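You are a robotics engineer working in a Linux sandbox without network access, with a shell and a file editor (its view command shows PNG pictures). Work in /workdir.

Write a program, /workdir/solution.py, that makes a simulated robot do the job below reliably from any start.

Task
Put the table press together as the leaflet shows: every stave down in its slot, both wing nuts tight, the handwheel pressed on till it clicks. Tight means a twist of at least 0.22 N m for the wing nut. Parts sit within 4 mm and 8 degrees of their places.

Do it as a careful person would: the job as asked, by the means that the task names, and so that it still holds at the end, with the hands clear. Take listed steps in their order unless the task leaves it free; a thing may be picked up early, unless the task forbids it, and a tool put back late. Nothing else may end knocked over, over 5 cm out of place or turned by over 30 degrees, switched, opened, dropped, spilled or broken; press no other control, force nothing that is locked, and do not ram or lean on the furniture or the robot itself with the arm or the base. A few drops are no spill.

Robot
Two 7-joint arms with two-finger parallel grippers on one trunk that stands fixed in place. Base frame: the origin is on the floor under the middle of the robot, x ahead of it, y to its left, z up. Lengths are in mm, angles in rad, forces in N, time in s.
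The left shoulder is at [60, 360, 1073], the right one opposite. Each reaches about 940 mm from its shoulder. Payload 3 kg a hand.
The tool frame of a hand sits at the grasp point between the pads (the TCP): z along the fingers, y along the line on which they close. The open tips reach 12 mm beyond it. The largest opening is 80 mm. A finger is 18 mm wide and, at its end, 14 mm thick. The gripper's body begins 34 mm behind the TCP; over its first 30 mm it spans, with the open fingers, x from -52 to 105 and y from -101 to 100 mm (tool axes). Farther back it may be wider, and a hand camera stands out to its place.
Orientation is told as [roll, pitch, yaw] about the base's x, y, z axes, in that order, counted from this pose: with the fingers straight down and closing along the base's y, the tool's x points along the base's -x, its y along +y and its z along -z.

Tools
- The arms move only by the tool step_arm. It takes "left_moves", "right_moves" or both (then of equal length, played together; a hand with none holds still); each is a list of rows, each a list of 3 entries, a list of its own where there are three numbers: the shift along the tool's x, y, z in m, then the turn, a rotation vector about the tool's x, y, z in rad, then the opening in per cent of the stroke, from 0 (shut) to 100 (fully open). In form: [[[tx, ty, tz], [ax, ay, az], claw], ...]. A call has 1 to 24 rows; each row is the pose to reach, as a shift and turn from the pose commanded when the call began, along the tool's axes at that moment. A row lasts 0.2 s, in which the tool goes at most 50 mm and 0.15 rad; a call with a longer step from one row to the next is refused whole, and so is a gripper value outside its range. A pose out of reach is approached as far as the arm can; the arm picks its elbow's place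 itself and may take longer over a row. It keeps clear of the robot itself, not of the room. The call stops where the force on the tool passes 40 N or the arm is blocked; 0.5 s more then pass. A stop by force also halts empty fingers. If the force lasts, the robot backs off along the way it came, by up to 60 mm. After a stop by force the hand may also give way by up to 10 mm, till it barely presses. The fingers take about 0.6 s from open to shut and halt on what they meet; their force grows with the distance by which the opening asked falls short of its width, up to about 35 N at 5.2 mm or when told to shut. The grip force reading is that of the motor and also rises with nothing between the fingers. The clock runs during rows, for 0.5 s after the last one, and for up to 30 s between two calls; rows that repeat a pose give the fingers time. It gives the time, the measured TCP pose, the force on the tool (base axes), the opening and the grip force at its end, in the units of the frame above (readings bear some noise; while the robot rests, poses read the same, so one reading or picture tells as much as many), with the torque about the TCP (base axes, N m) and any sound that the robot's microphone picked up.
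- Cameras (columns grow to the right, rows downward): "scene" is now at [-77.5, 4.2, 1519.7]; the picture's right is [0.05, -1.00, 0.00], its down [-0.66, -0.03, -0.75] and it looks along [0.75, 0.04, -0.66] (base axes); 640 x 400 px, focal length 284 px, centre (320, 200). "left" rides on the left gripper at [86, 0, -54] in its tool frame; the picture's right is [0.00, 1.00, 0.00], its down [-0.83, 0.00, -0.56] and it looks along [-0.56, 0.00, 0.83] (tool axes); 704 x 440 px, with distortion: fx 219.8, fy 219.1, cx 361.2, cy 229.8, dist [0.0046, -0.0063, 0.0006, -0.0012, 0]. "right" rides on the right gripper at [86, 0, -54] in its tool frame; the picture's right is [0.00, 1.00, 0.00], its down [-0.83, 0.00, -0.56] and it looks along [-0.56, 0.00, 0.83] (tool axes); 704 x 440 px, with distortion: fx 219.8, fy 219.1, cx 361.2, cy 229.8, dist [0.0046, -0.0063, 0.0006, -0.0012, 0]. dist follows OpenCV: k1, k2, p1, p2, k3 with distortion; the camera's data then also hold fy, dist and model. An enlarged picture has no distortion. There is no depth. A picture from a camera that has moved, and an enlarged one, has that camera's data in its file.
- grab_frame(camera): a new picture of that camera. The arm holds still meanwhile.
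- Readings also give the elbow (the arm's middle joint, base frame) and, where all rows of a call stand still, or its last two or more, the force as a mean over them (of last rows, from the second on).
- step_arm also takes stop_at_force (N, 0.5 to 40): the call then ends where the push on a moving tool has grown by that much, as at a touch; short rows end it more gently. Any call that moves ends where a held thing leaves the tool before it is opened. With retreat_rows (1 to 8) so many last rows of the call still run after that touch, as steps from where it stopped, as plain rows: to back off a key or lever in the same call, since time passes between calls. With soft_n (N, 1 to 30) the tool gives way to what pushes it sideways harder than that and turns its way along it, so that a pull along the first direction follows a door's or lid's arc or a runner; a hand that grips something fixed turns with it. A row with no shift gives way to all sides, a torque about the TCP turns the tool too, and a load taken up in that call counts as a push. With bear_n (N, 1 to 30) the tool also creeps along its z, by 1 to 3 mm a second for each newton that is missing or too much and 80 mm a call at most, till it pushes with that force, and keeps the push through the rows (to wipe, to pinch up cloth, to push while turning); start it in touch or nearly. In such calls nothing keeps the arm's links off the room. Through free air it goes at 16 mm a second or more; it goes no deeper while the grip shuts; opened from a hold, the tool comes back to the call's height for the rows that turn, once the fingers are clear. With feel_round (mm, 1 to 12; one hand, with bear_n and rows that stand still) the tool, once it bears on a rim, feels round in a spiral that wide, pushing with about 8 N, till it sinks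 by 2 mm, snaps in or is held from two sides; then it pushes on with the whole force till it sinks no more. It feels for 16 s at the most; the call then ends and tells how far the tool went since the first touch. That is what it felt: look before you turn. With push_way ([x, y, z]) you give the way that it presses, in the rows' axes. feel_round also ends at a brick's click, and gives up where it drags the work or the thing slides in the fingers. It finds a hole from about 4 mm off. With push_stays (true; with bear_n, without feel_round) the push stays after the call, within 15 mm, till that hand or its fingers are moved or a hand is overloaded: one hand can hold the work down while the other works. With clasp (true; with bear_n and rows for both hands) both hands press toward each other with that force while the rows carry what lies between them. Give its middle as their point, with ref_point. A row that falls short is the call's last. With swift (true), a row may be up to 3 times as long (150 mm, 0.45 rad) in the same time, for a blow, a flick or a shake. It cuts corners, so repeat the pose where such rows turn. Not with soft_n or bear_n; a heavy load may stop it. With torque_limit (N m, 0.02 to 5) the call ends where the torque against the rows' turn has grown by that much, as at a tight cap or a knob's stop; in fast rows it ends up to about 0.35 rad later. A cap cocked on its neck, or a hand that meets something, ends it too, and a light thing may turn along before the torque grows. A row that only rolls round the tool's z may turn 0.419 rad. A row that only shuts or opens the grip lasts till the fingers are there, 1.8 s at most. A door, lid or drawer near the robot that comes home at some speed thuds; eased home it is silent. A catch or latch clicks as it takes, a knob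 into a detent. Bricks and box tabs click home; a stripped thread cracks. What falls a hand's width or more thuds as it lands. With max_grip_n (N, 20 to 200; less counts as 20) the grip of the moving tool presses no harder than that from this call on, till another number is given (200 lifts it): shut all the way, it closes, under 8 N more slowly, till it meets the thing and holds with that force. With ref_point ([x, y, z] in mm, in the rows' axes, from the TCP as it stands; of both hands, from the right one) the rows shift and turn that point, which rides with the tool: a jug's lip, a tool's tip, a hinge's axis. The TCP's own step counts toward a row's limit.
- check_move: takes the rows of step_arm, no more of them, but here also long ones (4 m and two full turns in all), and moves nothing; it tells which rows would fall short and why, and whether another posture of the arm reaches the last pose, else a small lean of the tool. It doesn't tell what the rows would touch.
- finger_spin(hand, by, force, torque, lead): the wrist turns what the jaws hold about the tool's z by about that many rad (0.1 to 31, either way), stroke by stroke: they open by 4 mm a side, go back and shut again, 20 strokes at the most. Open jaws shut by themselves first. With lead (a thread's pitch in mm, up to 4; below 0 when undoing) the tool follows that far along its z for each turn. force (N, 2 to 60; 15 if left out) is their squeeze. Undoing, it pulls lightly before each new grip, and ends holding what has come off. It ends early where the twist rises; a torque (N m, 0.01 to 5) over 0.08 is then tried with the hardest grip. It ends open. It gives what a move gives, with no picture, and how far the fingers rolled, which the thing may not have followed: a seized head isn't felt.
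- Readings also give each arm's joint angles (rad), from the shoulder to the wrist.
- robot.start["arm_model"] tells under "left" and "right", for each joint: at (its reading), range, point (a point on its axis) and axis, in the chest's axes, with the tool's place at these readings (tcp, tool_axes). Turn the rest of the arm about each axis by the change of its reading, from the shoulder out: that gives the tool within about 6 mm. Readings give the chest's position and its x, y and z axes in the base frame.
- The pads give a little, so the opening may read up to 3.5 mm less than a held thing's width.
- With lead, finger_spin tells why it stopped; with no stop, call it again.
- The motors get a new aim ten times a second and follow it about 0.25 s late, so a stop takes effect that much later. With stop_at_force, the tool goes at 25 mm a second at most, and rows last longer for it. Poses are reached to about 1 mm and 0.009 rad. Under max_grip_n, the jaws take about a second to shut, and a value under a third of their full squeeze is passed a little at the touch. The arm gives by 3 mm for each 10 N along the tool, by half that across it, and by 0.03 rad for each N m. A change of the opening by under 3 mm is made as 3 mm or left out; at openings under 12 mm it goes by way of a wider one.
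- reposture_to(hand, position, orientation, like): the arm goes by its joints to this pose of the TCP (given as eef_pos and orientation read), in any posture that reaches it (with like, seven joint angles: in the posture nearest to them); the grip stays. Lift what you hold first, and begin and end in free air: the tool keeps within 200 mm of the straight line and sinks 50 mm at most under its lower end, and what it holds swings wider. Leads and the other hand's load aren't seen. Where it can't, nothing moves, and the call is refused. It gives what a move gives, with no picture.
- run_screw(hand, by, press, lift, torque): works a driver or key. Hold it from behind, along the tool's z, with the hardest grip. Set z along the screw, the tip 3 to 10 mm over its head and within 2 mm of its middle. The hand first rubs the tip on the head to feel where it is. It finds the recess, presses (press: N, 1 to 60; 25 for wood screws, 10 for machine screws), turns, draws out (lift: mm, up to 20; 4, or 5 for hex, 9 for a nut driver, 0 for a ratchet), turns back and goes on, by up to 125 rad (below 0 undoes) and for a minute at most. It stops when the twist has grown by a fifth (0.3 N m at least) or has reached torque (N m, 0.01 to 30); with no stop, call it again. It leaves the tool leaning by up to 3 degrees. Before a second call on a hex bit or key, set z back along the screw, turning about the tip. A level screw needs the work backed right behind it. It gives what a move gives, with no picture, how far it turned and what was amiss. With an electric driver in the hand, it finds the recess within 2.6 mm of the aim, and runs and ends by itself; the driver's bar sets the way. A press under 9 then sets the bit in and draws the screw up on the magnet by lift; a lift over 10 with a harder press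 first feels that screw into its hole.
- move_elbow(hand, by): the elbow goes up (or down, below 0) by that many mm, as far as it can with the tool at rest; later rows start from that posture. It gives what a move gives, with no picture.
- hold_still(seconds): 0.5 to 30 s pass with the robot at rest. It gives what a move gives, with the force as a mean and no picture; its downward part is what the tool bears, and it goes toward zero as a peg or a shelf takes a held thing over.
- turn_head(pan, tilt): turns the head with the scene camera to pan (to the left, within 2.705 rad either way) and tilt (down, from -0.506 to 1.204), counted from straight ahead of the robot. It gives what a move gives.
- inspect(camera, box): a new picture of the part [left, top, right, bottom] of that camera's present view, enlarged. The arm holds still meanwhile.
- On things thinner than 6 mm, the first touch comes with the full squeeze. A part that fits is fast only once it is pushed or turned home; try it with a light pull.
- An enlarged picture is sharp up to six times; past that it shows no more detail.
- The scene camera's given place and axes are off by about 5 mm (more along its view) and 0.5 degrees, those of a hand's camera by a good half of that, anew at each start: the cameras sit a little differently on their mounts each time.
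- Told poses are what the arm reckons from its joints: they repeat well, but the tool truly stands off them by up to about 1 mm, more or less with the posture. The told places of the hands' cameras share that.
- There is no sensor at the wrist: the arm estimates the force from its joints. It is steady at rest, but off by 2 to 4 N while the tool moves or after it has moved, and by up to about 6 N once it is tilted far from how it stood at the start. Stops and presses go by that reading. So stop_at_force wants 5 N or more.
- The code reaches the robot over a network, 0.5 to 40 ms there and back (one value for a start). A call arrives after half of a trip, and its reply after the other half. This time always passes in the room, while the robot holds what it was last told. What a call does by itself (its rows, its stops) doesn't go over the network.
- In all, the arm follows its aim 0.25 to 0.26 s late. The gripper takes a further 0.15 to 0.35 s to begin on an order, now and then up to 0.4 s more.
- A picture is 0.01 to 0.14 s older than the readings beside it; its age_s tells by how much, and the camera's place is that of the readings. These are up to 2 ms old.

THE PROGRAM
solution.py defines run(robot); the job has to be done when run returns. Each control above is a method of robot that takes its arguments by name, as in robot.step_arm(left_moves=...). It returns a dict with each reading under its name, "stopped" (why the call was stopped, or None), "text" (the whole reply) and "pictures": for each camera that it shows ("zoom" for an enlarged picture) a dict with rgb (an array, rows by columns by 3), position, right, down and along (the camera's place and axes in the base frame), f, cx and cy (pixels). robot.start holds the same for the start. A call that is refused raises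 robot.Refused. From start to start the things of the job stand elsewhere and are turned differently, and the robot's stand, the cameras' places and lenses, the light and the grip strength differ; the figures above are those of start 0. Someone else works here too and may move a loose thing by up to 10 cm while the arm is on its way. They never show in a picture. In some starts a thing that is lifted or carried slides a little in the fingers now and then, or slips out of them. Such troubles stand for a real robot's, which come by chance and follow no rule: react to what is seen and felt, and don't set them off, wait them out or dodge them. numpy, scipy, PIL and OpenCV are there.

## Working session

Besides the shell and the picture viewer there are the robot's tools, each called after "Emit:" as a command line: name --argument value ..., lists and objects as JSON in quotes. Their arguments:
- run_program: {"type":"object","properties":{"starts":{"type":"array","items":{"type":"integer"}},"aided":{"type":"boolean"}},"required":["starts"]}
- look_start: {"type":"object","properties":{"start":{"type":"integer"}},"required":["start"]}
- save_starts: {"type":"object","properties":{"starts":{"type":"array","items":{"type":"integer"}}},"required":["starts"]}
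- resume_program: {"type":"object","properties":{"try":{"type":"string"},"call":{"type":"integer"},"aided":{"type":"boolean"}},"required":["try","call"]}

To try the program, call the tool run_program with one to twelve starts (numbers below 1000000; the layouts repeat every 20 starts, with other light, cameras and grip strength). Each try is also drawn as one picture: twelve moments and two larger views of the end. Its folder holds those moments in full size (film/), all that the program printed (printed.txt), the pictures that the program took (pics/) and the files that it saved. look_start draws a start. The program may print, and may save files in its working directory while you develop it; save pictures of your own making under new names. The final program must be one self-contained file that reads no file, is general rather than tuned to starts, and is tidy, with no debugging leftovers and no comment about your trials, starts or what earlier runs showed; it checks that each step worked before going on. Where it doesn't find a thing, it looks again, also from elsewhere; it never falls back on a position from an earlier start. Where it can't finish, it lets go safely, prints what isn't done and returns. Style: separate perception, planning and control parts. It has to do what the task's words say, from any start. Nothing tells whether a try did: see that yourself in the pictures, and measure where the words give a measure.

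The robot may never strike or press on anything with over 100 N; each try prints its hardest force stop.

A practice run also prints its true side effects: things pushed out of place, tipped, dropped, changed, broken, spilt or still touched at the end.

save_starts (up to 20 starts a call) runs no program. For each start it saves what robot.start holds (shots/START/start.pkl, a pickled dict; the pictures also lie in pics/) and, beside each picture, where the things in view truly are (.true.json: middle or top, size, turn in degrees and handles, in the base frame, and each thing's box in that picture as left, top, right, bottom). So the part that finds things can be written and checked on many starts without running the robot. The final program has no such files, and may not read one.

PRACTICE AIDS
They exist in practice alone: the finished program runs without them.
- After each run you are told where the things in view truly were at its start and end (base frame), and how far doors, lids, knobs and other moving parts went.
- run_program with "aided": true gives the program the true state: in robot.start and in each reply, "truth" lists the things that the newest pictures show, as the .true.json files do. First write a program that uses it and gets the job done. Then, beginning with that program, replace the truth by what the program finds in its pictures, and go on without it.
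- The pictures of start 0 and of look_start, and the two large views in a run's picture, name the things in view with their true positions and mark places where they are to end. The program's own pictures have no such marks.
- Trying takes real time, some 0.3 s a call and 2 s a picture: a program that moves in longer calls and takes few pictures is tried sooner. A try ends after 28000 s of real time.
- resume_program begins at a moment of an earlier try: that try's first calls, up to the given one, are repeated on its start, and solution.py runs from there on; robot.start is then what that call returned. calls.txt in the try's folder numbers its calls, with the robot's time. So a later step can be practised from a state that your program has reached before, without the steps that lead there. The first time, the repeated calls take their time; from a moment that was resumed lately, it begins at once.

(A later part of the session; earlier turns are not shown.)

```bash
cd /workdir && cat src/c_planning.py
```

```text
# =============================================================================
# Planning: what an arm can reach, and what it would hit
# =============================================================================

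SHOULDERS = {"left": np.array([60.0, 360.0, 1073.0]), "right": np.array([60.0, -360.0, 1073.0])}
ARM_LENGTH, HAND_LENGTH, WRIST_OFFSET = 719.3, 207.0, 88.0
ROLL_MIDDLE = {"left": -45 * DEG, "right": 45 * DEG}
ROLL_RANGE = 164 * DEG
TRAVEL_HEIGHT = TABLE + 125
EASY = 42.0


def wrist_of(side, tool):
    """The middle of the wrist, and the direction from the hand's axis to it."""
    axis = tool[:3, 2]
    flange = tool[:3, 3] - HAND_LENGTH * axis
    home = (SHOULDERS[side] - flange) * (1, 1, 0)
    inward = unit(home - (home @ axis) * axis)
    return flange + WRIST_OFFSET * inward, inward


def roll_of(side, tool):
    """The angle of the arm's last joint, counted from the middle of its range."""
    inward = wrist_of(side, tool)[1]
    return wrap(math.atan2(inward @ tool[:3, 1], inward @ tool[:3, 0]) - ROLL_MIDDLE[side])


def reach_left(side, tool):
    """How many mm the arm could still stretch at this pose; below 0 if it can't take the pose."""
    stretch = np.linalg.norm(wrist_of(side, tool)[0] - SHOULDERS[side])
    return min(ARM_LENGTH - stretch, stretch - 300, (ROLL_RANGE - abs(roll_of(side, tool))) / DEG - 8)


def between(side, start, end, shares):
    """Poses on the way between two, turning the way round that the last joint allows."""
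    def parts(tool):
        swing = Rotation.align_vectors([tool[:3, 2]], [-UP])[0]
        yaw = yaw_of(swing.inv().as_matrix() @ tool[:3, :3] @ FINGERS_DOWN)
        out = tool[:3, 3] - HAND_LENGTH * tool[:3, 2] - SHOULDERS[side]
        likely = math.atan2(out[1], out[0]) + ROLL_MIDDLE[side] + roll_of(side, tool)
        return np.r_[tool[:3, 3], swing.as_rotvec(), likely + wrap(yaw - likely)]

    first, last = parts(start), parts(end)
    mixed = first + np.outer(shares, last - first)
    turns = Rotation.from_rotvec(mixed[:, 3:6]) * Rotation.from_rotvec(np.outer(mixed[:, 6], UP))
    return [pose(p, r @ FINGERS_DOWN) for p, r in zip(mixed[:, :3], turns.as_matrix())]


def sampled(side, corners, shift, angle):
    """Poses along a way through these corners, at most a shift and an angle apart."""
    poses = []
    for start, end in zip(corners, corners[1:]):
        probe = between(side, start, end, np.linspace(0, 1, 5))
        turned = 4 * max(angle_between(a, b) for a, b in zip(probe, probe[1:]))
        count = math.ceil(max(gap_between(start, end) / shift, turned / angle, 1e-6))
        poses += between(side, start, end, np.arange(1, count + 1) / count)
    return poses


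@dataclass
class Load:
    """A part in a hand, with its pose in the tool's frame."""
    thing: Thing
    grip: np.ndarray


def lowest_point(tool, opening, load):
    bodies = [(tool, hand_shape(round(opening)))] + ([(tool @ load.grip, load.thing.shape)] if load else [])
    return min(carry(at, shape.balls[:, :3])[:, 2].min() for at, shape in bodies)


class Room:
    """The things that a hand has to keep clear of."""

    def __init__(self, things):
        self.balls = np.vstack([thing.balls() for thing in things])

    def gap_to(self, shape, at):
        """The least distance from a part at this pose to a thing (40 at most)."""
        local = carry(inverse(at), self.balls[:, :3])
        near = np.linalg.norm(local, axis=1) < 170
        return min(40.0, (shape.distance(local[near]) - self.balls[near, 3]).min()) if near.any() else 40.0

    def clearance(self, side, tool, opening, load=None):
        """The least distance from the hand, its wrist and its load to a thing or the table (40 at most)."""
        points, radii = self.balls[:, :3], self.balls[:, 3]
        local = carry(inverse(tool), points)
        near = (np.abs(local - (25, 0, -120)) < (125, 150, 175)).all(1)
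        gaps = [40.0, lowest_point(tool, opening, load) - TABLE + 3]
        if near.any():
            gaps.append((hand_shape(round(opening)).distance(local[near]) - radii[near]).min())
        wrist, inward = wrist_of(side, tool)
        high = points[:, 2] > wrist[2] - 130
        if high.any():
            across = 70 * np.cross(tool[:3, 2], inward)
            home = unit(SHOULDERS[side] - wrist)
            centres = wrist + np.array([-across, 0 * across, across, 70 * home, 140 * home])
            gaps.append((cdist(centres, points[high]) - radii[high]).min() - 54)
        if load:
            gaps.append(self.gap_to(load.thing.shape, tool @ load.grip))
        return min(gaps)

    def routes(self, side, start, end, opening, load=None):
        """Free ways from one pose to another, as lists of corners; the short ones come first."""
        wanted = [min(22.0, self.clearance(side, p, opening, load) - 1.5) for p in (start, end)]
        least_reach = min(4.0, reach_left(side, start) - 1, reach_left(side, end) - 1)

        def free(corners):
            poses = sampled(side, [start, *corners], 18, 0.1)
            if any(reach_left(side, p) < least_reach for p in poses):
                return False
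            for p in poses[len(poses) // 2:] + poses[:len(poses) // 2]:
                away = [max(gap_between(p, q) + 100 * angle_between(p, q) - 50, 0) for q in (start, end)]
                if self.clearance(side, p, opening, load) < min(22.0, *(w + 0.1 * a for w, a in zip(wanted, away))):
                    return False
            return True

        def homeward(tool, by):
            return shifted(tool, by * unit((SHOULDERS[side] - tool[:3, 3]) * (1, 0.5, 0)))

        lacks = [max(TRAVEL_HEIGHT - lowest_point(p, opening, load), 0) for p in (start, end)]
        if (max(lacks) < 5 or np.linalg.norm((end - start)[:2, 3]) < 70) and free([end]):
            yield [end]
        top = max(start[2, 3] + lacks[0], end[2, 3] + lacks[1])
        for rise, back in sorted(product((0, 40, 85, 140), (0, 50, 120, 200)), key=sum):
            first, last = (raised(p, top + rise - p[2, 3]) for p in (start, end))
            middle = homeward(between(side, first, last, [0.5])[0], back)
            ways = [[first, middle, last, end]]
            if back:
                ways += [[homeward(first, back), homeward(last, back), end],
                         [first, homeward(first, back), homeward(last, back), last, end],
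                         [first, shifted(first, (-back, 0, 0)), shifted(last, (-back, 0, 0)), last, end]]
            yield from filter(free, ways)

    def cost(self, side, poses, opening):
        """The cost of passing through these poses: it grows as reach or clearance get scarce."""
        reach = min(reach_left(side, p) for p in poses)
        if reach < 6:
            return math.inf
        gap = 40.0
        for p in poses:
            gap = min(gap, self.clearance(side, p, opening))
            if gap < 2:
                return math.inf
        return 30 / (gap - 1) + 40 / reach


def column(tool, height):
    return [raised(tool, h) for h in (0, height, 12, *np.arange(30, height - 10, 25))]


def spun(at, count):
    """The poses in which a part with this many like sides looks the same."""
    return [at @ upright(yaw=k * 2 * math.pi / count) for k in range(count)]


def look_pose(target, distance, yaw, elevation):
    """The tool's pose in which its camera looks at the target, downward by the elevation."""
    tool = tool_pose((0, 0, 0), yaw, math.asin(CAMERA_IN_TOOL[2, 2]) - elevation)
    camera = tool @ CAMERA_IN_TOOL
    return shifted(tool, target - distance * camera[:3, 2] - camera[:3, 3])


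def vantage(room, side, target, distance, yaw, elevation):
    """The pose nearest to such a look that the arm reaches with room to spare."""
    for lower, back in sorted(product(range(7), range(5)), key=sum):
        tool = look_pose(target, distance, yaw * (1 - back / 5), elevation - lower * 5 * DEG)
        if reach_left(side, tool) > 12 and room.clearance(side, tool, 80) > 25:
            break
    return tool


def backed_off(room, side, tool, opening):
    """A pose a little behind this one, from which the hand's camera sees what lies below it."""
    least = min(room.clearance(side, tool, opening) - 1, 15)
    for back in (65, 45, 25):
        poses = [tool @ upright(z=-back * share) for share in (1, 0.66, 0.33)]
        if all(room.clearance(side, p, opening) >= least and reach_left(side, p) > 5 for p in poses):
            return poses[0]
    return tool


@dataclass
class Grip:
    """A way to hold a part: the tool's pose in the part's frame, and the opening to approach with."""
    tool: np.ndarray
    opening: float
    width: float
    cost: float = 0.0


def tilts(most, step=5):
    return np.arange(-most, most + 1, step) * DEG


def over_tip(tip_height, tilt):
    """The TCP's height at which the lowest corner of the fingertips has this height."""
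    return tip_height + 12 * math.cos(tilt) + 9 * abs(math.sin(tilt))


def axial_grips(tip_height, sink, most, opening, width):
    """Grips across a round part; when tilted, the fingertips' lower corner sinks by up to so much."""
    return [Grip(tool_pose((0, 0, over_tip(tip_height - sink * abs(math.sin(t)), t)), 0, t), opening, width,
                 abs(t) / DEG / 5) for t in tilts(most)]


GRIPS = {
    STAVE: [Grip(tool_pose((-4 * math.sin(t) * back, 0, 94), 0, t), 19, 9, abs(t) / DEG / 8 + back / 2)
            for t in tilts(60) for back in (0, 1) if abs(t) > 30 * DEG or not back],
    PLATE: axial_grips(12.5, 0, 50, 32, 18),
    HOOP: [Grip(tool_pose((0, 73.5, over_tip(19.5, t)), flip, t), 15, 3, abs(t) / DEG / 3)
           for t in tilts(35) for flip in (0, math.pi)],
    HEAD: [Grip(tool_pose((0, 0, 88), yaw * DEG, t), 34, 14, abs(t) / DEG / 6)
           for t in tilts(50) for yaw in range(0, 180, 15)],
    WASHER: axial_grips(-3, 5, 40, 38, 26) + [replace(g, cost=2 * g.cost + 8) for g in axial_grips(0.4, 0, 15, 38, 26)],
    NUT: axial_grips(2.5, 4, 35, 30, 18),
    WHEEL: axial_grips(13, 0, 45, 38, 26),
}
DRAGGING_GRIPS = {
    HEAD: [Grip(pose((0, y, 34), turn("y", roll)) @ tool_pose((0, 0, 0), 90 * DEG, t) @ upright(z=-2),
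                46, 32 if roll else 28, abs(t) / DEG / 6 + 6 * abs(roll))
           for y in (-105, -80, 80, 105) for roll in (0, 30 * DEG, -30 * DEG) for t in tilts(50, 10)],
}


@dataclass
class Goal:
    """The pose in which a part is let go.

    It comes straight down to that from the height drop, may meet an edge from the height
    entry on, and is in once it is no higher than slack.  A leaning stave has a slot's mouth.
    """
    at: np.ndarray
    drop: float = 40.0
    entry: float = 0.0
    slack: float = 3.0
    cost: float = 0.0
    mouth: np.ndarray = None
    lean: float = 0.0


def stave_goals(seat, depth):
    """Upright and home; or, for more reach, leaning with only its foot in the slot."""
    mouth = raised(seat, depth)
    goals = [Goal(at, 120, depth, 4) for at in spun(seat, 2)]
    for lean in np.outer((-1, 1), np.arange(9, 28, 3) * DEG).ravel():
        leaning = mouth @ pose((0, 0, -3), turn("x", -lean))
        goals += [Goal(at, 100, 5, 2.3, 4 + abs(lean) / DEG / 3, mouth, lean) for at in spun(leaning, 2)]
    return goals


def goals_for(shape, seat):
    """The ways to put a part into its seat in the press."""
    if shape is STAVE:
        return stave_goals(seat, RING_TOP - SLOT_FLOOR)
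    above, drop, entry, slack = {
        PLATE: (0, 60, RING_TOP - PLATE_FLOOR, 3.5), HOOP: (0, 60, HOOP_LEDGE, 3.5),
        HEAD: (0, 60, STUD_TOP - POST_SHOULDER, 3), WASHER: (5, 40, 10, 5),
        NUT: (7, 30, 4, 2.2), WHEEL: (0, 45, WHEEL_SOCKET, WHEEL_SOCKET - 4)}[shape]
    return [Goal(at, drop, entry, slack) for at in spun(raised(seat, above), 2 if shape is HEAD else ROUND)]


def nudge_pose(room, side, tool, goal):
    """The pose and opening in which loosened fingers have stood a leaning stave upright in its slot."""
    local = inverse(goal.mouth) @ tool
    way = math.copysign(1, goal.lean)
    for more in np.arange(0, 20, 3) * DEG:
        slant = abs(goal.lean) + more
        opening = 9 * math.cos(slant) + 24 * math.sin(slant) + 4.5
        rotation = turn("x", -way * more) @ local[:3, :3]
        tips = np.array([[x, math.copysign(opening / 2, way * rotation[1, 1]), 12] for x in (-9, 9)]) @ rotation.T
        tip = tips[tips[:, 2].argmin()]
        result = goal.mouth @ pose((local[0, 3], way * 4.5 - tip[1], 71 - tip[2]), rotation)
        cost = room.cost(side, column(result, 40), opening)
        if cost < math.inf:
            return result, opening, cost + more / DEG / 4
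    return None, 0, math.inf


def cheapest(options, cost_of, floor_of, ceiling=math.inf):
    """The option of least cost, and that cost; floor_of gives a quick lower bound."""
    best = None, math.inf
    for option in sorted(options, key=floor_of):
        if floor_of(option) >= min(best[1], ceiling):
            break
        cost = cost_of(option)
        if cost < best[1]:
            best = option, cost
    return best


def best_goal(room, side, grip, goals, ceiling=math.inf):
    def cost_of(goal):
        tool = goal.at @ grip.tool
        cost = goal.cost + room.cost(side, column(tool, goal.drop), grip.opening)
        return cost + nudge_pose(room, side, tool, goal)[2] if goal.lean and cost < math.inf else cost

    return cheapest(goals, cost_of, lambda goal: goal.cost + 1.5, ceiling)


@dataclass
class Transfer:
    """How one arm takes a part, from one of its like poses, to a goal: through the air or along the table."""
    side: str
    thing: Thing
    start: np.ndarray
    grip: Grip
    goal: Goal
    goals: list
    cost: float
    dragged: bool = False
    seating: bool = False


def others(things, *these):
    return [thing for thing in things if thing not in these]


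def lift_of(thing):
    return 115.0 if thing.shape is STAVE else 45.0


def like_poses(thing, at):
    return spun(at, ROUND if thing.shape is WHEEL else thing.shape.symmetry)


def plan_transfer(things, thing, at, goals, ceiling=math.inf):
    """The best arm and grip to carry a part from this pose to one of the goals."""
    room, lift, best = Room(others(things, thing)), lift_of(thing), None
    if not thing.holder and min(room.gap_to(thing.shape, raised(at, h)) for h in range(12, 60, 12)) < 1.5:
        return None
    for grip, side in product(sorted(GRIPS[thing.shape], key=lambda g: g.cost), SHOULDERS):
        if grip.cost + 2 >= ceiling:
            break
        reached = [start for start in like_poses(thing, at) if reach_left(side, start @ grip.tool) >= 6]
        if not reached:
            continue
        goal, placing = best_goal(room, side, grip, goals, ceiling - grip.cost)
        if grip.cost + placing >= ceiling:
            continue
        roll = roll_of(side, goal.at @ grip.tool)
        start, taking = cheapest(reached, lambda s: room.cost(side, column(s @ grip.tool, lift), grip.opening)
                                 + abs(roll_of(side, s @ grip.tool) - roll) / 2, lambda s: 1.5)
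        if grip.cost + placing + taking < ceiling:
            ceiling = grip.cost + placing + taking
            best = Transfer(side, thing, start, grip, goal, goals, ceiling)
    return best


def free_places(things, thing):
    """Places to set a part down for a while, the handiest first, each as a list of goals."""
    if thing.shape is STAVE:
        rack = next(other for other in things if other.shape is RACK)
        seats = [rack.at @ place for place in RACK_PLACES]
        return [stave_goals(seat, RACK_TOP - RACK_FLOOR) for seat in seats
                if all(gap_between(seat, other.at) > 20 for other in things if other.holder is rack)]
    base, room = things[0], Room(others(things, thing))
    radius = np.linalg.norm(thing.shape.solids[:, :2], axis=1).max() + thing.shape.solids[:, 3].max()
    low, high = room.balls[:, :2].min(0) + radius, room.balls[:, :2].max(0) - radius
    spots = [upright(x, y, base.place[2]) for x in np.arange(low[0], base.place[0] + 40, 25)
             for y in np.arange(low[1], high[1], 25)]
    spots = [at for at in spots if min(room.gap_to(thing.shape, raised(at, h)) for h in (0, 25)) > 18]
    spots.sort(key=lambda at: np.linalg.norm(at[:2, 3] - base.place[:2] + (170, 0))
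               - 4 * room.gap_to(thing.shape, at))
    chosen = []
    for at in spots:
        if all(gap_between(at, other) > 60 for other in chosen):
            chosen.append(at)
    return [[Goal(like) for like in like_poses(thing, at @ upright(yaw=yaw))]
            for at in chosen[:10] for yaw in ((0, 0.6, -0.6, math.pi / 2) if thing.shape.symmetry == 2 else (0,))]


def plan_relay(things, thing, goals, ceiling):
    """The first of two transfers that bring a part to a goal by way of a free place."""
    for place in free_places(things, thing):
        first = plan_transfer(things, thing, thing.at, place)
        if first and plan_transfer(things, thing, place[0].at, goals, ceiling):
            return first
    return None


def plan_drag(things, thing, goals):
    """A straight pull along the table to where a part can be picked up and carried to a goal."""
    room = Room(others(things, thing))
    least = min(4.0, room.gap_to(thing.shape, thing.at) - 1)
    grips = GRIPS[thing.shape] + DRAGGING_GRIPS.get(thing.shape, [])
    holds = [(side, grip, start) for side, grip, start in product(SHOULDERS, grips, like_poses(thing, thing.at))
             if reach_left(side, start @ grip.tool) >= 6]
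    holds = [(side, grip, start) for side, grip, start in holds
             if room.cost(side, column(start @ grip.tool, 45), grip.opening) < math.inf]
    for length, heading in product((40, 80, 120, 160) if holds else (), (180, 210, 150, 240, 120, 270, 90)):
        shifts = np.outer(np.linspace(0, length, length // 20 + 1), turn("z", heading * DEG)[:, 0])
        end = shifted(thing.at, shifts[-1])
        if (Thing(thing.shape, end).balls()[:, 0].min() < room.balls[:, 0].min()
                or min(room.gap_to(thing.shape, shifted(thing.at, s)) for s in shifts) < least
                or not plan_transfer(things, thing, end, goals, EASY)):
            continue

        def cost_of(hold):
            side, grip, start = hold
            poses = [shifted(start @ grip.tool, s) for s in shifts]
            return grip.cost + room.cost(side, poses + column(poses[-1], 45), grip.opening)

        hold, cost = cheapest(holds, cost_of, lambda hold: hold[1].cost + 1.5)
        if hold:
            side, grip, start = hold
            return Transfer(side, thing, start, grip, Goal(shifted(start, shifts[-1])), [], cost, dragged=True)
    return None


def plan_next(things, parts, goals):
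    """The next transfer on the way to bringing one of these like parts to one of the goals."""
    best = None
    for part in parts:
        best = plan_transfer(things, part, part.at, goals, best.cost - 1 if best else math.inf) or best
    if best and best.cost < EASY:
        return best
    for part in parts:
        first = plan_relay(things, part, goals, min(EASY, best.cost - 8) if best else math.inf)
        if first:
            return first
    if best or parts[0].holder:
        return best
    return plan_drag(things, parts[0], goals) or plan_clearing(things, parts[0], goals)


def plan_clearing(things, thing, goals):
    """A transfer that takes away a loose neighbour which keeps a part from being dragged out."""
    loose = [other for other in others(things, thing) if other.shape in GRIPS and not other.holder]
    for other in sorted(loose, key=lambda other: gap_between(other.at, thing.at))[:2]:
        drag = plan_drag(others(things, other), thing, goals)
        if drag:
            for place in free_places(things + [Thing(thing.shape, drag.goal.at)], other):
                first = plan_transfer(things, other, other.at, place)
                if first:
                    return first
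    return None


LEANS = [np.zeros(3)] + [angle * DEG * turn("z", heading * DEG)[:, 0]
                         for angle in range(5, 26, 5) for heading in range(0, 360, 30)]


def leaning(tip, lean, yaw):
    """The tool's pose with the middle between its fingertips at this point."""
    return pose(tip, Rotation.from_rotvec(lean).as_matrix() @ turn("z", yaw) @ FINGERS_DOWN) @ upright(z=-12)


def beside_hub(centre, lean, yaw, bearing):
    """Shut fingers that stand next to a wing nut's hub, at this bearing from it."""
    along, across = abs(math.cos(bearing - yaw)), abs(math.sin(bearing - yaw))
    radii = np.linspace(10, 40, 151)
    gaps = np.hypot(np.maximum(radii * along - 9, 0), np.maximum(radii * across - 14, 0))
    return leaning(centre + radii[np.argmax(gaps >= 12)] * turn("z", bearing)[:, 0], lean, yaw)


def plan_posture(room, yaws, poses_of, opening):
    """The arm, lean and yaw in which the poses for them are the freest, with a way in from above."""
    def floor_of(option):
        return np.linalg.norm(option[1]) / DEG / 3 + 1

    def cost_of(option):
        poses = poses_of(*option[1:])
        return floor_of(option) - 1 + room.cost(option[0], poses + [raised(poses[0], 45)], opening)

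    return cheapest(list(product(SHOULDERS, LEANS, yaws)), cost_of, floor_of)[0]
```

```bash
cd /workdir && cat src/d_control.py src/e_job.py
```

```text
# =============================================================================
# Control: the arms, the grippers and the cameras
# =============================================================================

class Setback(Exception):
    """A step didn't go as planned."""


PARKS = {"left": tool_pose((420, 470, 1120), 0), "right": tool_pose((420, -470, 1120), 0)}
PECKS = 1.1 * np.array([(0, 0), (1, 0), (-1, 0), (0, 1), (0, -1), (1, 1), (-1, -1), (1, -1), (-1, 1),
                        (2, 0), (-2, 0), (0, 2), (0, -2)])
CREEP, SLOW = 0.035, 0.1
FORK_OPENING, TWIST_WANTED = 23.0, 0.5


class Arm:
    """One arm with its gripper and its camera."""

    def __init__(self, body, side):
        self.body, self.side = body, side
        self.opening = 80.0
        self.mount = np.eye(4)
        self.load = None
        self.aim = self.tool

    def reading(self, name):
        return np.array(self.body.reply[f"{self.side}_{name}"])

    @property
    def tool(self):
        rotation = Rotation.from_euler("xyz", self.reading("orientation")).as_matrix() @ FINGERS_DOWN
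        return pose(self.reading("eef_pos"), rotation)

    @property
    def width(self):
        return float(self.reading("gripper_width"))

    def twist_about(self, point):
        """The torque on the tool about the upright line through this point, in N m."""
        lever = (self.tool[:3, 3] - point) / 1000
        return float((self.reading("torque") + np.cross(lever, self.reading("wrist_force")))[2])

    def look(self, points, things):
        if self.load:
            self.load.thing.at = self.tool @ self.load.grip
        picture = self.body.zoom(self.side, self.tool @ CAMERA_IN_TOOL, points)
        return View(picture, self.mount, things + [Thing(fingers_shape(round(self.width)), self.tool)])

    def rows(self, poses):
        rows, turned = [], np.zeros(3)
        for step in inverse(self.aim) @ np.array(poses):
            short = Rotation.from_matrix(step[:3, :3]).as_rotvec()
            turned = min((short, short - 2 * math.pi * unit(short)), key=lambda way: np.linalg.norm(way - turned))
            rows.append([(step[:3, 3] / 1000).tolist(), turned.tolist(), self.opening / 0.8])
        return {f"{self.side}_moves": rows}

    def play(self, poses, **options):
        """Runs through the poses, a row each; gives the reason if it was stopped."""
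        while poses:
            count = next((k for k, p in enumerate(poses[:24]) if k and angle_between(self.aim, p) > 2.6), 24)
            rows, poses = poses[:count], poses[count:]
            reply = self.body.call("step_arm", **self.rows(rows), **options)
            if reply["stopped"]:
                self.aim = self.tool
                if self.load and "left the tool" in reply["stopped"]:
                    raise Setback(f"the {self.load.thing.shape.name} slipped out of the fingers")
                return reply["stopped"]
            self.aim = rows[-1]
        return None

    def reaches(self, poses):
        poses = poses[::-math.ceil(len(poses) / 24)][::-1]
        reply = self.body.robot.check_move(**self.rows(poses))
        return f"{self.side} hand would fall short" not in reply

    def glide(self, *corners, pace=1.0, **options):
        return self.play(sampled(self.side, [self.aim, *corners], 48 * pace, 0.14 * pace), **options)

    def move(self, *corners, pace=1.0, **options):
        """A glide that is to meet nothing; the reckoned aim is then drawn toward where the tool is read to be."""
        if self.glide(*corners, pace=pace, **options):
            raise Setback(f"the {self.side} hand met something on its way")
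        tool = self.tool
        far = gap_between(tool, self.aim) > 1.6 or angle_between(tool, self.aim) > 0.013
        self.aim = between(self.side, self.aim, tool, [1.0 if far else 0.2])[0]

    def travel(self, things, end):
        """Goes to a pose by a way that is free of the things."""
        room = Room(others(things, self.load.thing) if self.load else things)
        for corners in room.routes(self.side, self.aim, end, max(self.opening, self.width), self.load):
            if self.reaches(sampled(self.side, [self.aim, *corners], 48, 0.14)):
                return self.move(*corners)
        raise Setback(f"the {self.side} hand finds no free way")

    def bring(self, point, target):
        """Shifts the tool so that a point of its frame comes as near to the target as the motors allow."""
        self.play([shifted(self.tool, target - carry(self.tool, point))] * 2)

    def set_opening(self, opening, **options):
        self.opening = float(np.clip(opening, 0, 80))
        self.play([self.aim], **options)

    def grasp(self, thing, tool, grip):
        """Comes down around a part and shuts the fingers on it."""
        self.move(raised(tool, 22), pace=0.5)
        self.move(tool, pace=SLOW, stop_at_force=12)
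        self.set_opening(0)
        if abs(self.width - grip.width + 1) > 3:
            raise Setback(f"the fingers missed the {thing.shape.name}")
        self.load = Load(thing, inverse(grip.tool))

    def release(self, opening):
        self.load.thing.at = self.tool @ self.load.grip
        self.load = None
        self.set_opening(opening)

    def sink(self, depth, force=8):
        """Creeps straight down until something pushes back; tells whether it did."""
        return bool(self.glide(raised(self.tool, -depth), pace=CREEP, stop_at_force=force))

    def wiggle(self, width):
        """Rocks the tool to and fro in all directions while it presses down lightly."""
        top = self.tool
        self.play([pose(top[:3, 3] + width * math.sin(k * math.pi / 4) * turn("z", k * math.pi / 12)[:, 0] - 2 * UP,
                        turn("z", 0.01 * width * math.sin(1.1 * k)) @ top[:3, :3]) for k in range(24)])

    def insert(self, goal):
        """Lowers the load into its goal; where it meets an edge, it tries again a little to the side."""
        def height():
            return (self.tool @ self.load.grip - goal.at)[2, 3]

        for peck in PECKS:
            self.bring(self.load.grip[:3, 3], goal.at[:3, 3] + (*peck, goal.entry + 3))
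            self.sink(height() + 1.5)
            for width in (1.0, 1.6, 2.2):
                if goal.slack < height() < goal.entry - 4:
                    self.wiggle(width)
                    self.sink(height() + 1.5)
            if height() <= goal.slack:
                return
            self.glide(raised(self.aim, goal.entry + 3 - height()), pace=SLOW)
        raise Setback(f"the {self.load.thing.shape.name} doesn't go in")

    def crank(self, poses):
        """Shut fingers go round a wing nut and push it along until it resists."""
        self.move(poses[0], pace=SLOW, stop_at_force=10)
        self.play(poses[1:], stop_at_force=10)
        self.move(raised(self.aim, 30), pace=0.3)

    def twist(self, poses, centre):
        """Open fingers turn both wings of a nut, step by step; tells whether the twist got high enough."""
        self.move(poses[0], pace=SLOW, stop_at_force=10)
        idle, tight = self.twist_about(centre), False
        for k in range(1, len(poses)):
            self.play([poses[k]] * 2)
            tight = self.twist_about(centre) - idle >= TWIST_WANTED or self.width > FORK_OPENING + 4.2
            if tight:
                break
        self.play(poses[max(k - 5, 0):k][::-1])
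        self.move(raised(self.aim, 35), pace=0.3)
        return tight


class Body:
    """The robot, with its latest readings."""

    def __init__(self, robot):
        self.robot = robot
        self.reply = dict(robot.start)
        self.arms = {side: Arm(self, side) for side in SHOULDERS}
        self.lenses = dict(robot.start["pictures"])
        self.scene_mount = np.eye(4)
        self.clicks = 0

    def call(self, name, **arguments):
        reply = getattr(self.robot, name)(**arguments)
        self.reply.update(reply)
        self.clicks += "click" in reply["text"]
        return reply

    def look(self, points, things):
        picture = self.zoom("scene", camera_pose(self.lenses["scene"]), points)
        return View(picture, self.scene_mount, things)

    def zoom(self, camera, at, points):
        """An enlarged picture that shows these points, from a camera that stands at this pose."""
        lens = self.lenses[camera]
        size = np.array(lens["rgb"].shape[1::-1], float)
        seen = carry(inverse(at), points)
        pixels = seen[:, :2] / np.maximum(seen[:, 2:], 20) * lens["f"] + (lens["cx"], lens["cy"])
        low, high = np.clip(pixels.min(0), 0, size), np.clip(pixels.max(0), 0, size)
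        half = size / 2 * np.clip(((high - low) / size).max(), 1 / 6, 0.9)
        middle = np.clip((low + high) / 2, half, size - half)
        box = np.round(np.r_[middle - half, middle + half]).astype(int).tolist()
        return self.call("inspect", camera=camera, box=box)["pictures"]["zoom"]


# =============================================================================
# The job: the leaflet's steps, each one checked before the next
# =============================================================================

STRIPS = [((560, 1020), (y - 190, y + 190)) for y in (-380, 0, 380)]
SEEN, SEEN_AFAR = 0.55, 0.42
ATTEMPTS = 6

STAVE_TOP = SLOT_FLOOR + 2 * STAVE_HALF[2]
BEAM_TOP = POST_SHOULDER + BEAM_HIGH - BEAM_LOW
SIDES = (("left", POST_Y), ("right", -POST_Y))
STEPS = [
    ("the strainer plate", PLATE, upright(z=PLATE_FLOOR)),
    *((f"the stave at {bearing} degrees", STAVE, slot_place(bearing))
      for bearing in (0, 30, -30, 60, -60, -90, 90, 120, -120, 150, -150, 180)),
    ("the hoop", HOOP, upright(z=STAVE_TOP - HOOP_LEDGE)),
    ("the press head", HEAD, upright(z=POST_SHOULDER - BEAM_LOW)),
    *((f"the {side} washer", WASHER, upright(0, y, BEAM_TOP)) for side, y in SIDES),
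    *((f"the {side} wing nut", NUT, upright(0, y, BEAM_TOP + WASHER_HEIGHT)) for side, y in SIDES),
    ("the handwheel", WHEEL, upright(z=POST_SHOULDER - BEAM_LOW + SPINDLE_TOP - WHEEL_SOCKET)),
]


class Job:
    def __init__(self, robot):
        self.body = Body(robot)
        self.bench = Bench()
        self.done = {}

    @property
    def things(self):
        return self.bench.things

    @property
    def base(self):
        return self.bench.one(BASE)

    # ----- finding things -----

    def use(self, side):
        """Gives that arm, with the other one out of the way."""
        for arm in self.body.arms.values():
            if arm.side != side and gap_between(arm.aim, PARKS[arm.side]) > 20:
                arm.travel(self.things, PARKS[arm.side])
        return self.body.arms.get(side)

    def scene_looks(self):
        self.use(None)
        return [(self.body.look(np.array([[x0, (y0 + y1) / 2, TABLE], [x1, (y0 + y1) / 2, TABLE + 140]]), self.things),
                 ((x0, x1), (y0, y1))) for (x0, x1), (y0, y1) in STRIPS]

    def face(self, side, target, distance, yaw=0, elevation=60):
        """Brings a hand's camera to look at a point from this distance; the angles are in degrees."""
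        arm = self.use(side)
        arm.opening = 80.0
        arm.travel(self.things, vantage(Room(self.things), side, target, distance, yaw * DEG, elevation * DEG))
        return arm

    def hand_looks(self):
        looks = []
        for area in STRIPS:
            y = np.mean(area[1])
            arm = self.face("left" if y > 0 else "right", np.array([790, y, TABLE]), 430)
            looks.append((arm.look(np.array(list(product(*area, [TABLE]))), self.things), area))
        return looks

    def locate(self, thing, looks=None):
        """Searches the whole table for a thing: with the scene camera, then with the hands'."""
        found = find(thing, looks or self.scene_looks(), RESTS[thing.shape.name])
        if found.support < SEEN_AFAR:
            found = find(thing, self.hand_looks(), RESTS[thing.shape.name])
        if found.support < SEEN_AFAR:
            raise Setback(f"the {thing.shape.name} isn't to be seen")
        return found.at

    def survey(self):
        for arm in self.body.arms.values():
            arm.move(PARKS[arm.side])
        looks = self.scene_looks()
        for shape in (BASE, RACK, BOARD, HOOP, WHEEL, PLATE, HEAD):
            self.bench.add(shape, self.locate(Thing(shape.joined(STOCK.get(shape, [])), np.eye(4)), looks))
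        behind = ((self.base.place[0] + 130, self.base.place[0] + 390), (-260, 260))
        view = self.body.look(np.array(list(product(*behind, (TABLE, TABLE + 300)))), self.things)
        found = find(Thing(LEAFLET, np.eye(4)), [(view, behind)], RESTS[LEAFLET.name])
        if found.support > 0.3:
            self.bench.add(LEAFLET, found.at)
        for side, way in (("right", -1), ("left", 1)):
            self.calibrate(side, way)
            arm = self.face(side, self.base.place + (0, 250 * way, 0), 430)
            for thing in self.things[1:]:
                if not thing.holder and thing.shape is not LEAFLET and (thing.place - self.base.place)[1] * way > 0:
                    self.sight(arm, thing, 16)

    def calibrate(self, side, way):
        """Measures the base, and how this hand's camera and the scene camera sit on their mounts."""
        base, views = self.base, []
        for yaw, elevation in ((0, 55), (-70 * way, 60), (20 * way, 42)):
            arm = self.face(side, base.place + 50 * UP, 300, yaw, elevation)
            views.append(arm.look(carry(base.at, np.array(list(product((-110, 110), (-130, 130), [50])))), self.things))
        guess = Thing(BASE, base.at, includes=(base,))
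        guess.at = match(views[0], guess, (36, 36, 3, 0.01, 0.01, 0.06)).at
        at, arm.mount = calibrate(views, guess)
        if min(match(view, replace(guess, at=at), (1, 1, 1, 0.005, 0.005, 0.005)).support for view in views) < SEEN:
            raise Setback("the base can't be measured")
        change = level(at) @ inverse(level(base.at))
        for thing in self.things:
            thing.at = change @ thing.at
        base.at = at
        told = camera_pose(self.body.lenses["scene"])
        self.body.scene_mount = inverse(told) @ change @ told @ self.body.scene_mount

    def sight(self, arm, thing, span):
        """Measures a thing on the table that is within a span of where it is expected; tells if it is."""
        self.bench.put(thing, level(thing.at, self.base.place[2]))
        whole = self.bench.whole(thing)
        turning = 0.005 if thing.shape.symmetry == ROUND else 0.55 if thing.shape is WHEEL else 0.1
        found = match(arm.look(whole.surroundings(span + 8), self.things), whole, (span, span, 1, 0.005, 0.005, turning))
        if found.support >= SEEN:
            self.bench.put(thing, level(found.at))
        return found.support >= SEEN

    # ----- moving parts -----

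    def approach(self, transfer):
        """Goes to a part and looks at it; tells whether it is where the plan took it to be."""
        arm, thing = self.use(transfer.side), transfer.thing
        above = raised(transfer.start @ transfer.grip.tool, 40)
        arm.opening = transfer.grip.opening
        arm.travel(self.things, backed_off(Room(others(self.things, thing)), arm.side, above, arm.opening))
        before, sought = thing.at, thing.holder or thing
        if not self.sight(arm, sought, 8):
            whole = self.bench.whole(sought)
            self.bench.put(sought, self.locate(whole))
        transfer.start = thing.at @ inverse(before) @ transfer.start
        if thing.shape in (PLATE, HOOP, WHEEL):
            transfer.start = pose(thing.place, turn("z", yaw_of(before) - yaw_of(thing.at)) @ transfer.start[:3, :3])
        return gap_between(before, thing.at) < 3.5 and (thing.shape is WHEEL or angle_between(before, thing.at) < 0.05)

    def measure_load(self, arm, margin=15):
        """Sees how the part sits in the fingers; gives the view."""
        load = arm.load
        load.thing.at = arm.tool @ load.grip
        view = arm.look(load.thing.surroundings(margin), self.things)
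        spin = 0.08 if load.thing.shape in (HEAD, NUT, WHEEL) else 0.01
        found = match(view, load.thing, (3, 0.7, 3, 0.025, 0.06, spin), arm.tool)
        if found.support < 0.7:
            wide = match(view, load.thing, (12, 1, 14, 0.03, 0.35, spin), arm.tool)
            found = wide if wide.support > found.support + 0.1 else found
        if found.support < 0.45:
            raise Setback(f"the {load.thing.shape.name} isn't seen in the fingers")
        load.grip, load.thing.at = inverse(arm.tool) @ found.at, found.at
        return view

    def carry_out(self, transfer):
        """Takes a part and puts it into its goal; gives the arm, which stays above it."""
        arm, thing, grip, goal = self.body.arms[transfer.side], transfer.thing, transfer.grip, transfer.goal
        tool = transfer.start @ grip.tool
        arm.move(raised(tool, 40), pace=0.6)
        arm.grasp(thing, tool, grip)
        thing.holder = None
        if transfer.dragged:
            arm.move(shifted(tool, (goal.at - transfer.start)[:3, 3] * (1, 1, 0)), pace=0.2)
            arm.release(grip.opening)
            arm.move(raised(arm.aim, 45), pace=0.5)
            return arm
        arm.move(raised(tool, 20), pace=0.15)
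        arm.move(raised(tool, lift_of(thing)), pace=0.6)
        arm.travel(self.things, raised(goal.at, goal.drop) @ inverse(arm.load.grip))
        self.measure_load(arm)
        arm.move(raised(goal.at, goal.drop) @ inverse(arm.load.grip),
                 raised(goal.at, goal.entry + 7) @ inverse(arm.load.grip), pace=0.4)
        view = self.measure_load(arm, 45)
        base = match(view, self.base, (1.5, 1.5, 1, 0.004, 0.004, 0.006))
        change = base.at @ inverse(self.base.at) if base.support > 0.65 and base.count > 60 else np.eye(4)
        goal = replace(goal, at=change @ goal.at, mouth=None if goal.mouth is None else change @ goal.mouth)
        arm.move(raised(goal.at, goal.entry + 4) @ inverse(arm.load.grip), pace=0.2)
        arm.insert(goal)
        if thing.shape is WHEEL and transfer.seating:
            self.press_home(arm)
        if goal.lean:
            upright_pose, opening, _ = nudge_pose(Room(others(self.things, thing)), arm.side, arm.tool, goal)
            if upright_pose is None:
                raise Setback("there is no room to stand the stave up")
            arm.release(opening)
            arm.move(upright_pose, pace=0.08)
        else:
            arm.release(grip.opening)
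        arm.move(raised(arm.aim, 40), pace=0.4)
        return arm

    def press_home(self, arm):
        clicks = self.body.clicks
        for force in (20, 30, 36):
            arm.sink(25, force)
            if self.body.clicks > clicks:
                return
        raise Setback("the handwheel doesn't click")

    def check_seat(self, arm, thing, seat):
        """Looks at a part that was put into a seat; gives its pose there."""
        thing.at = shifted(seat, 0) if thing.shape.symmetry == 2 and thing.shape is not NUT else pose(
            seat[:3, 3], level(thing.at)[:3, :3])
        arm.travel(self.things, backed_off(Room(self.things), arm.side, arm.aim, arm.opening))
        spin = {NUT: 1.6, WHEEL: 0.55}.get(thing.shape, 0.03)
        found = match(arm.look(thing.surroundings(20), self.things), thing, (3, 3, 14, 0.04, 0.04, spin))
        if found.support < SEEN:
            raise Setback(f"the {thing.shape.name} isn't seen in its place")
        return found.at

    def fit(self, shape, place):
        """Brings a loose part of this shape into its place in the press."""
        for _ in range(12):
            seat = self.base.at @ place
            goals = goals_for(shape, seat)
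            loose = [part for part in self.bench.all(shape) if part.holder is not self.base]
            transfer = plan_next(self.things, sorted(loose, key=lambda part: bool(part.holder))[:4], goals)
            if not transfer:
                raise Setback(f"no arm can bring the {shape.name} to its place")
            if not self.approach(transfer):
                continue
            transfer.seating = transfer.goals is goals
            arm, thing = self.carry_out(transfer), transfer.thing
            if transfer.seating:
                thing.holder = self.base
                at = self.check_seat(arm, thing, seat)
                if shape is NUT:
                    thing.at = at
                    self.tighten(thing, seat)
                elif gap_between(at, seat) > 3:
                    raise Setback(f"the {shape.name} isn't down")
                return thing
            if thing.shape is STAVE:
                thing.at, thing.holder = transfer.goals[0].at, self.bench.one(RACK)
        raise Setback(f"the {shape.name} keeps getting away")

    def tighten(self, nut, seat):
        """Runs a wing nut down its stud and twists it tight."""
        room = Room(others(self.things, nut, *self.bench.all(WASHER)))
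        centre = seat[:3, 3]
        posture = plan_posture(room, np.arange(-120, 121, 30) * DEG, lambda lean, yaw: [
            beside_hub(centre + 9 * UP, lean, yaw, bearing) for bearing in np.arange(0, 360, 45) * DEG], 0)
        if not posture:
            raise Setback("no hand can go round the wing nut")
        side, lean, yaw = posture
        arm, first = self.use(side), yaw_of(nut.at) + math.pi / 2
        poses = [beside_hub(centre + UP * (9 + max(7.2 - k * 1.25 / 24, 0)), lean, yaw, first - k * math.pi / 12)
                 for k in range(24 * 8 + 1)]
        arm.opening = 0.0
        arm.travel(self.things, raised(poses[0], 35))
        arm.crank(poses)
        for _ in range(ATTEMPTS):
            nut.at = self.check_seat(arm, nut, seat)

            def stroke(lean, yaw, step=15):
                return [leaning(centre + 6 * UP, lean, yaw - k * DEG) for k in range(0, 91, step)]

            posture = plan_posture(room, yaw_of(nut.at) - 15 * DEG + np.array([0, math.pi]), stroke, FORK_OPENING + 5)
            if not posture:
                raise Setback("no hand can twist the wing nut")
            arm, poses = self.use(posture[0]), stroke(*posture[1:], 5)
            arm.opening = FORK_OPENING
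            arm.travel(self.things, raised(poses[0], 40))
            if arm.twist(poses, centre):
                nut.at = self.check_seat(arm, nut, seat)
                if gap_between(nut.at, seat) < 2.5:
                    return
        raise Setback("the wing nut doesn't get tight")

    def step(self, name, shape, place):
        self.done[name] = self.fit(shape, place)

    def run(self):
        try:
            self.survey()
            for step in STEPS:
                self.step(*step)
        except Setback as trouble:
            print("Gave up:", trouble)
        self.use(None)


def run(robot):
    Job(robot).run()
```

```bash
cd /workdir && cat dev/log.py dev/build.py dev/viz.py dev/layouts.py dev/p; cat /tmp/t7.py; ls runs | tail -30
```

```text
# development only: logging and state snapshots around the job
import time, pickle, os, sys
np.set_printoptions(precision=1, suppress=True, linewidth=200)
LOG = {'calls': 0, 't0': time.time()}
def show(at): return f"{at[:3,3]}r{np.degrees(Rotation.from_matrix(at[:3,:3]).as_euler('xyz'))}"
def say(*a): print(f"[{LOG['calls']}]", *a, flush=True)
_call, _reaches, _match, _find, _plan_next, _step, _cal = Body.call, Arm.reaches, match, find, plan_next, Job.step, calibrate
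def call(self, name, **k):
    r = _call(self, name, **k); LOG['calls'] += 1; LOG['clock'] = r.get('clock', LOG.get('clock'))
    extra = [l for l in r['text'].split('\n') if any(w in l for w in ('sound', 'click', 'thud', 'crack', 'heard', 'micro'))]
    if name == 'step_arm' and (r['stopped'] or extra):
        s = 'left' if 'left_moves' in k else 'right'
        say('STOP', (r['stopped'] or '')[:70], extra, 'F', np.array(r[s + '_wrist_force']), 'p', np.array(r[s + '_eef_pos']), 'w', r[s + '_gripper_width'])
    return r
def reaches(self, poses):
    robot = self.body.robot
    class Spy:
        def check_move(_, **k): LOG['check'] = robot.check_move(**k); return LOG['check']
    self.body.robot = Spy(); ok = _reaches(self, poses); self.body.robot = robot; LOG['calls'] += LOG.get('count_checks', 1)
    if not ok and LOG.get('short') != show(poses[-1]):
        LOG['short'] = show(poses[-1]); say('falls short', self.side, show(self.aim), show(poses[-1]), self.reading('joint angles').round(2).tolist(), LOG['check']['text'][:260])
    return ok
def match(view, thing, spans, frame=None, keep=3):
    m = _match(view, thing, spans, frame, keep)
    if not LOG.get('quiet'): say(f'  see {thing.shape.name} d{show(inverse(thing.at) @ m.at)} s={m.support:.2f} n={m.count}')
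    return m
def find(thing, looks, rests):
    LOG['quiet'] = 1; m = _find(thing, looks, rests); LOG['quiet'] = 0
    say(f'  find {thing.shape.name} {show(m.at)} s={m.support:.2f} n={m.count}'); return m
def calibrate(views, thing):
    LOG['quiet'] = 1; r = _cal(views, thing); LOG['quiet'] = 0; say('calib', show(r[0]), show(r[1])); return r
def plan_next(things, parts, goals):
    t0 = time.time(); t = _plan_next(things, parts, goals)
    say('plan', t and f"{t.side} {t.thing.shape.name} at {t.start[:2,3]} tilt {np.degrees(math.acos(-t.grip.tool[2,2])):.0f} lean {t.goal.lean/DEG:.0f} cost {t.cost:.0f}" + ('' if t.goals is goals else f' {"DRAG" if t.dragged else "RELAY"} {show(t.goal.at)}'), f'{time.time()-t0:.0f}s')
    return t
def traced(cls, name, after):
    old = getattr(cls, name)
    def new(self, *a, **k):
        r = old(self, *a, **k); say(' ', name, after(self, r, *a)); return r
    setattr(cls, name, new)
traced(Arm, 'grasp', lambda s, r, *a: f'w={s.width}')
traced(Arm, 'sink', lambda s, r, *a: f'{r} ' + (f"{(s.tool @ s.load.grip - LOG['goal'].at)[:3,3]}" if s.load else ''))
traced(Arm, 'wiggle', lambda s, r, *a: a)
traced(Arm, 'twist_about', lambda s, r, *a: f'{r:.2f} w={s.width}')
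_insert = Arm.insert
def insert(self, goal): LOG['goal'] = goal; return _insert(self, goal)
_init = Setback.__init__
def setback(self, *a): _init(self, *a); say('SETBACK', *a)
SHAPES = {s.name: s for s in (BASE, STAVE, RACK, PLATE, HOOP, HEAD, BOARD, WASHER, NUT, WHEEL, LEAFLET)}
def snapshot(job):
    T = job.things; ix = lambda t: None if t is None else T.index(t)
    return dict(things=[(t.shape.name, t.at, ix(t.holder)) for t in T], done={k: ix(v) for k, v in job.done.items()}, lenses=job.body.lenses,
                scene=job.body.scene_mount, arms={s: (a.mount, a.aim, a.opening) for s, a in job.body.arms.items()}, calls=LOG['calls'])
def restore(job, d):
    T = job.bench.things = [Thing(SHAPES[n], at) for n, at, _ in d['things']]
    for t, (_, _, h) in zip(T, d['things']): t.holder = None if h is None else T[h]
    job.done = {k: T[v] for k, v in d['done'].items()}; job.body.lenses = d['lenses']; job.body.scene_mount = d['scene']; LOG['calls'] = d['calls']
    for s, a in job.body.arms.items(): a.mount, a.aim, a.opening = d['arms'][s]
def step(self, name, *a):
    if name in self.done: return
    if STOP_AT and STOP_AT in name: raise SystemExit
    k = [s[0] for s in STEPS].index(name)
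    pickle.dump(snapshot(self), open(f'state{k}.pkl', 'wb'))
    say(f"=== {k} {name} clock={LOG.get('clock')} real={time.time()-LOG['t0']:.0f}")
    return _step(self, name, *a)
Body.call, Arm.reaches, Arm.insert, Job.step, Setback.__init__ = call, reaches, insert, step, setback
def run(robot):
    job = Job(robot)
    if RESUME: restore(job, pickle.load(open(RESUME, 'rb'))); job.survey = lambda: None
    try: job.run()
    except SystemExit: pass
    say(f"end clock={LOG.get('clock')} real={time.time()-LOG['t0']:.0f}")
    print('.' * 2500)
"""python3 dev/build.py [-|dev [RUN K] [stop=NAME] [extra.py]]: writes solution.py; also /tmp/press.py (library only)."""
import sys,glob,pickle
lib=''.join(open(f).read() for f in sorted(glob.glob('/workdir/src/[a-z]_*.py')))
open('/tmp/press.py','w').write(lib)
a=sys.argv[1:]
if a[:1]==['-']: sys.exit()
if a[:1]==['dev']:
    stop=[x[5:] for x in a if x.startswith('stop=')]; extra=[x for x in a if x.endswith('.py')]; a=[x for x in a if '=' not in x and x not in extra]
    path=None
    if len(a)>1:
        path=glob.glob(f'/workdir/runs/{a[1]}*/state{a[2]}.pkl')[0]; print(path,'call',pickle.load(open(path,'rb'))['calls'])
    lib+=f'\n\nRESUME, STOP_AT = {path!r}, {stop[0] if stop else None!r}\n'+open('/workdir/dev/log.py').read()+''.join(open(x).read() for x in extra)
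open('/workdir/solution.py','w').write(lib)
import sys; sys.path.insert(0,'/tmp'); sys.path.insert(0,'/workdir/dev')
from press import *
from tools import load
from PIL import Image
import time
np.set_printoptions(precision=2,suppress=True,linewidth=170)
def overlay(view,pairs,rot=True):
    im=np.clip(view.image,0,255).astype('u1').copy()
    for thing,at in pairs:
        p,w=view.edges_of(thing,at)
        if len(p)==0: continue
        u=view.project(p); al=unit(view.project(p+w)-u)
        off,st=view.nearest_edges(u,al,3)
        for q,o,s in zip(u,off,st):
            cv2.circle(im,(int(q[0]*16),int(q[1]*16)),18,(0,255,0) if s>1 and abs(o)<1.2 else (0,128,255),-1,cv2.LINE_AA,4)
    return im[::-1,::-1] if rot else im
def sheet(ims,out='/tmp/a.png',cols=2,s=1):
    ims=[cv2.resize(i,None,fx=s,fy=s,interpolation=cv2.INTER_AREA) for i in ims]
    h=max(i.shape[0] for i in ims); w=max(i.shape[1] for i in ims)
    W=np.zeros((h*((len(ims)+cols-1)//cols),w*cols,3),'u1')
    for k,i in enumerate(ims): W[k//cols*h:k//cols*h+i.shape[0],k%cols*w:k%cols*w+i.shape[1]]=i
    Image.fromarray(W).save(out)
def show(at): return f"{at[:3,3]} r{np.degrees(Rotation.from_matrix(at[:3,:3]).as_euler('xyz'))}"
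import pickle,glob
SHAPES={s.name:s for s in (BASE,STAVE,RACK,PLATE,HOOP,HEAD,BOARD,WASHER,NUT,WHEEL,LEAFLET)}
def state(run,k):
    d=pickle.load(open(glob.glob(f'/workdir/runs/{run}*/state{k}.pkl')[0],'rb'))
    T=[Thing(SHAPES[n],at) for n,at,_ in d['things']]
    for t,(_,_,h) in zip(T,d['things']): t.holder=None if h is None else T[h]
    return d,T
def pic(run,k): return load(glob.glob(f'/workdir/runs/{run}*/pics/{k:03d}_*.png')[0])
def crop(im,view,p,half=60,s=4):
    u=view.project(p).round().astype(int); im=np.pad(im,((half,half),(half,half),(0,0)))
    return cv2.resize(im[u[1]:u[1]+2*half,u[0]:u[0]+2*half][::-1,::-1],None,fx=s,fy=s,interpolation=cv2.INTER_CUBIC)
import sys,json,glob; sys.path.insert(0,'/workdir/dev')
from viz import *
BASES=[(789.5,50.4),(786,44),(810,38),(780,-16),(786,106),(828,-6),(798,-108),(786,56),(820,-58),(780,56),(764,48),(784,-50),(800,-2),(780,-56),(776,6),(774,92),(800,-104),(778,72),(790,-86),(788,-100)]
def truth(n):
    out={}
    for f in glob.glob(f'/workdir/shots/{n}/pics/*.true.json'):
        d=json.load(open(f)); d=d if isinstance(d,list) else d['things']
        for t in d: out[(t['name'],tuple(t['centre']))]=t
    return list(out.values())
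if __name__=='__main__':
    for n in range(20):
        T=truth(n); st=np.array([t['centre'] for t in T if t['name']=='stave'])
        print(n,BASES[n],len(st),st.mean(0)[:2].round() if len(st) else '',[(t['name'][:6],t['centre'][:2],t['yaw']) for t in T if t['name']!='stave'])
def layout(n):
    T=truth(n); g=lambda nm:[t for t in T if t['name']==nm]
    st=g('stave'); c=np.mean([t['centre'] for t in st],0); yaw=wrap((st[0]['yaw']+90)*DEG,math.pi)
    w={}
    w['base']=Thing(BASE,upright(*BASES[n],740)); w['rack']=Thing(RACK,upright(c[0],c[1],740,yaw))
    w['staves']=[Thing(STAVE,w['rack'].at@p) for p in RACK_PLACES]
    w['plate']=Thing(PLATE,upright(*g('strainer plate')[0]['centre'][:2],740)); w['hoop']=Thing(HOOP,upright(*g('hoop')[0]['centre'][:2],740))
    h=g('press head')[0]; w['head']=Thing(HEAD,upright(*h['centre'][:2],740,(h['yaw']+90)*DEG))
    a=g('washer')[0]; yaw=(a['yaw']+90)*DEG
    w['board']=Thing(BOARD,upright(*a['centre'][:2],740,yaw)@upright(35,-32))

    w['wheel']=Thing(WHEEL,upright(BASES[n][0]-150,BASES[n][1]-20,740))
    return w
def allthings(w): return [t for v in w.values() for t in (v if isinstance(v,list) else [v])]
WHEELS={0:(657.9,26.2),5:(692,-97),17:(886,-216),6:(632,-288)}
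def bench_of(n):
    w=layout(n); b=Bench()
    if n in WHEELS: w['wheel'].at=upright(*WHEELS[n],740)
    for k in ('base','rack','board','hoop','wheel','plate','head'): b.add(w[k].shape,w[k].at)
    return b
#!/bin/sh
# dev/p RUN [from] [to] : log of a run
grep -v '^\.\.\.' /workdir/runs/$1*/printed.txt -h | cut -c1-${W:-170} | sed -n "${2:-1},${3:-\$}p"
import sys; sys.path.insert(0,'/workdir/dev')
from viz import *
d,T=state('022',10); ims=[]
for k in (328,330):
    p=pic('023',k); tool=camera_pose(p)@inverse(CAMERA_IN_TOOL)
    v=View(p,d['arms']['left'][0],[t for t in T if t.holder is T[0]]+[T[0],Thing(fingers_shape(8),tool)])
    st=Thing(STAVE,tool@inverse(tool_pose((0,0,94),0,0)))
    m=match(v,st,(3,.7,3,.025,.06,.01),tool); print(show(inverse(st.at)@m.at),m.support)
    ims+=[crop(p['rgb'],v,st.place,45,4),crop(overlay(v,[(st,st.at)],False),v,st.place,45,4),crop(overlay(v,[(st,m.at)],False),v,st.place,45,4)]
sheet(ims,cols=3)
003_start0
004_start0
005_start0
006_start0
007_start0
008_start0
009_start0
010_start0
011_start0
012_start0
013_start0
014_start0
015_start0
016_start0
017_start0
018_start1
018_start11
018_start12
018_start16
018_start17
018_start2
018_start4
018_start5
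018_start6
018_start9
019_start17
020_start0
021_start0
022_start0
023_start0
```

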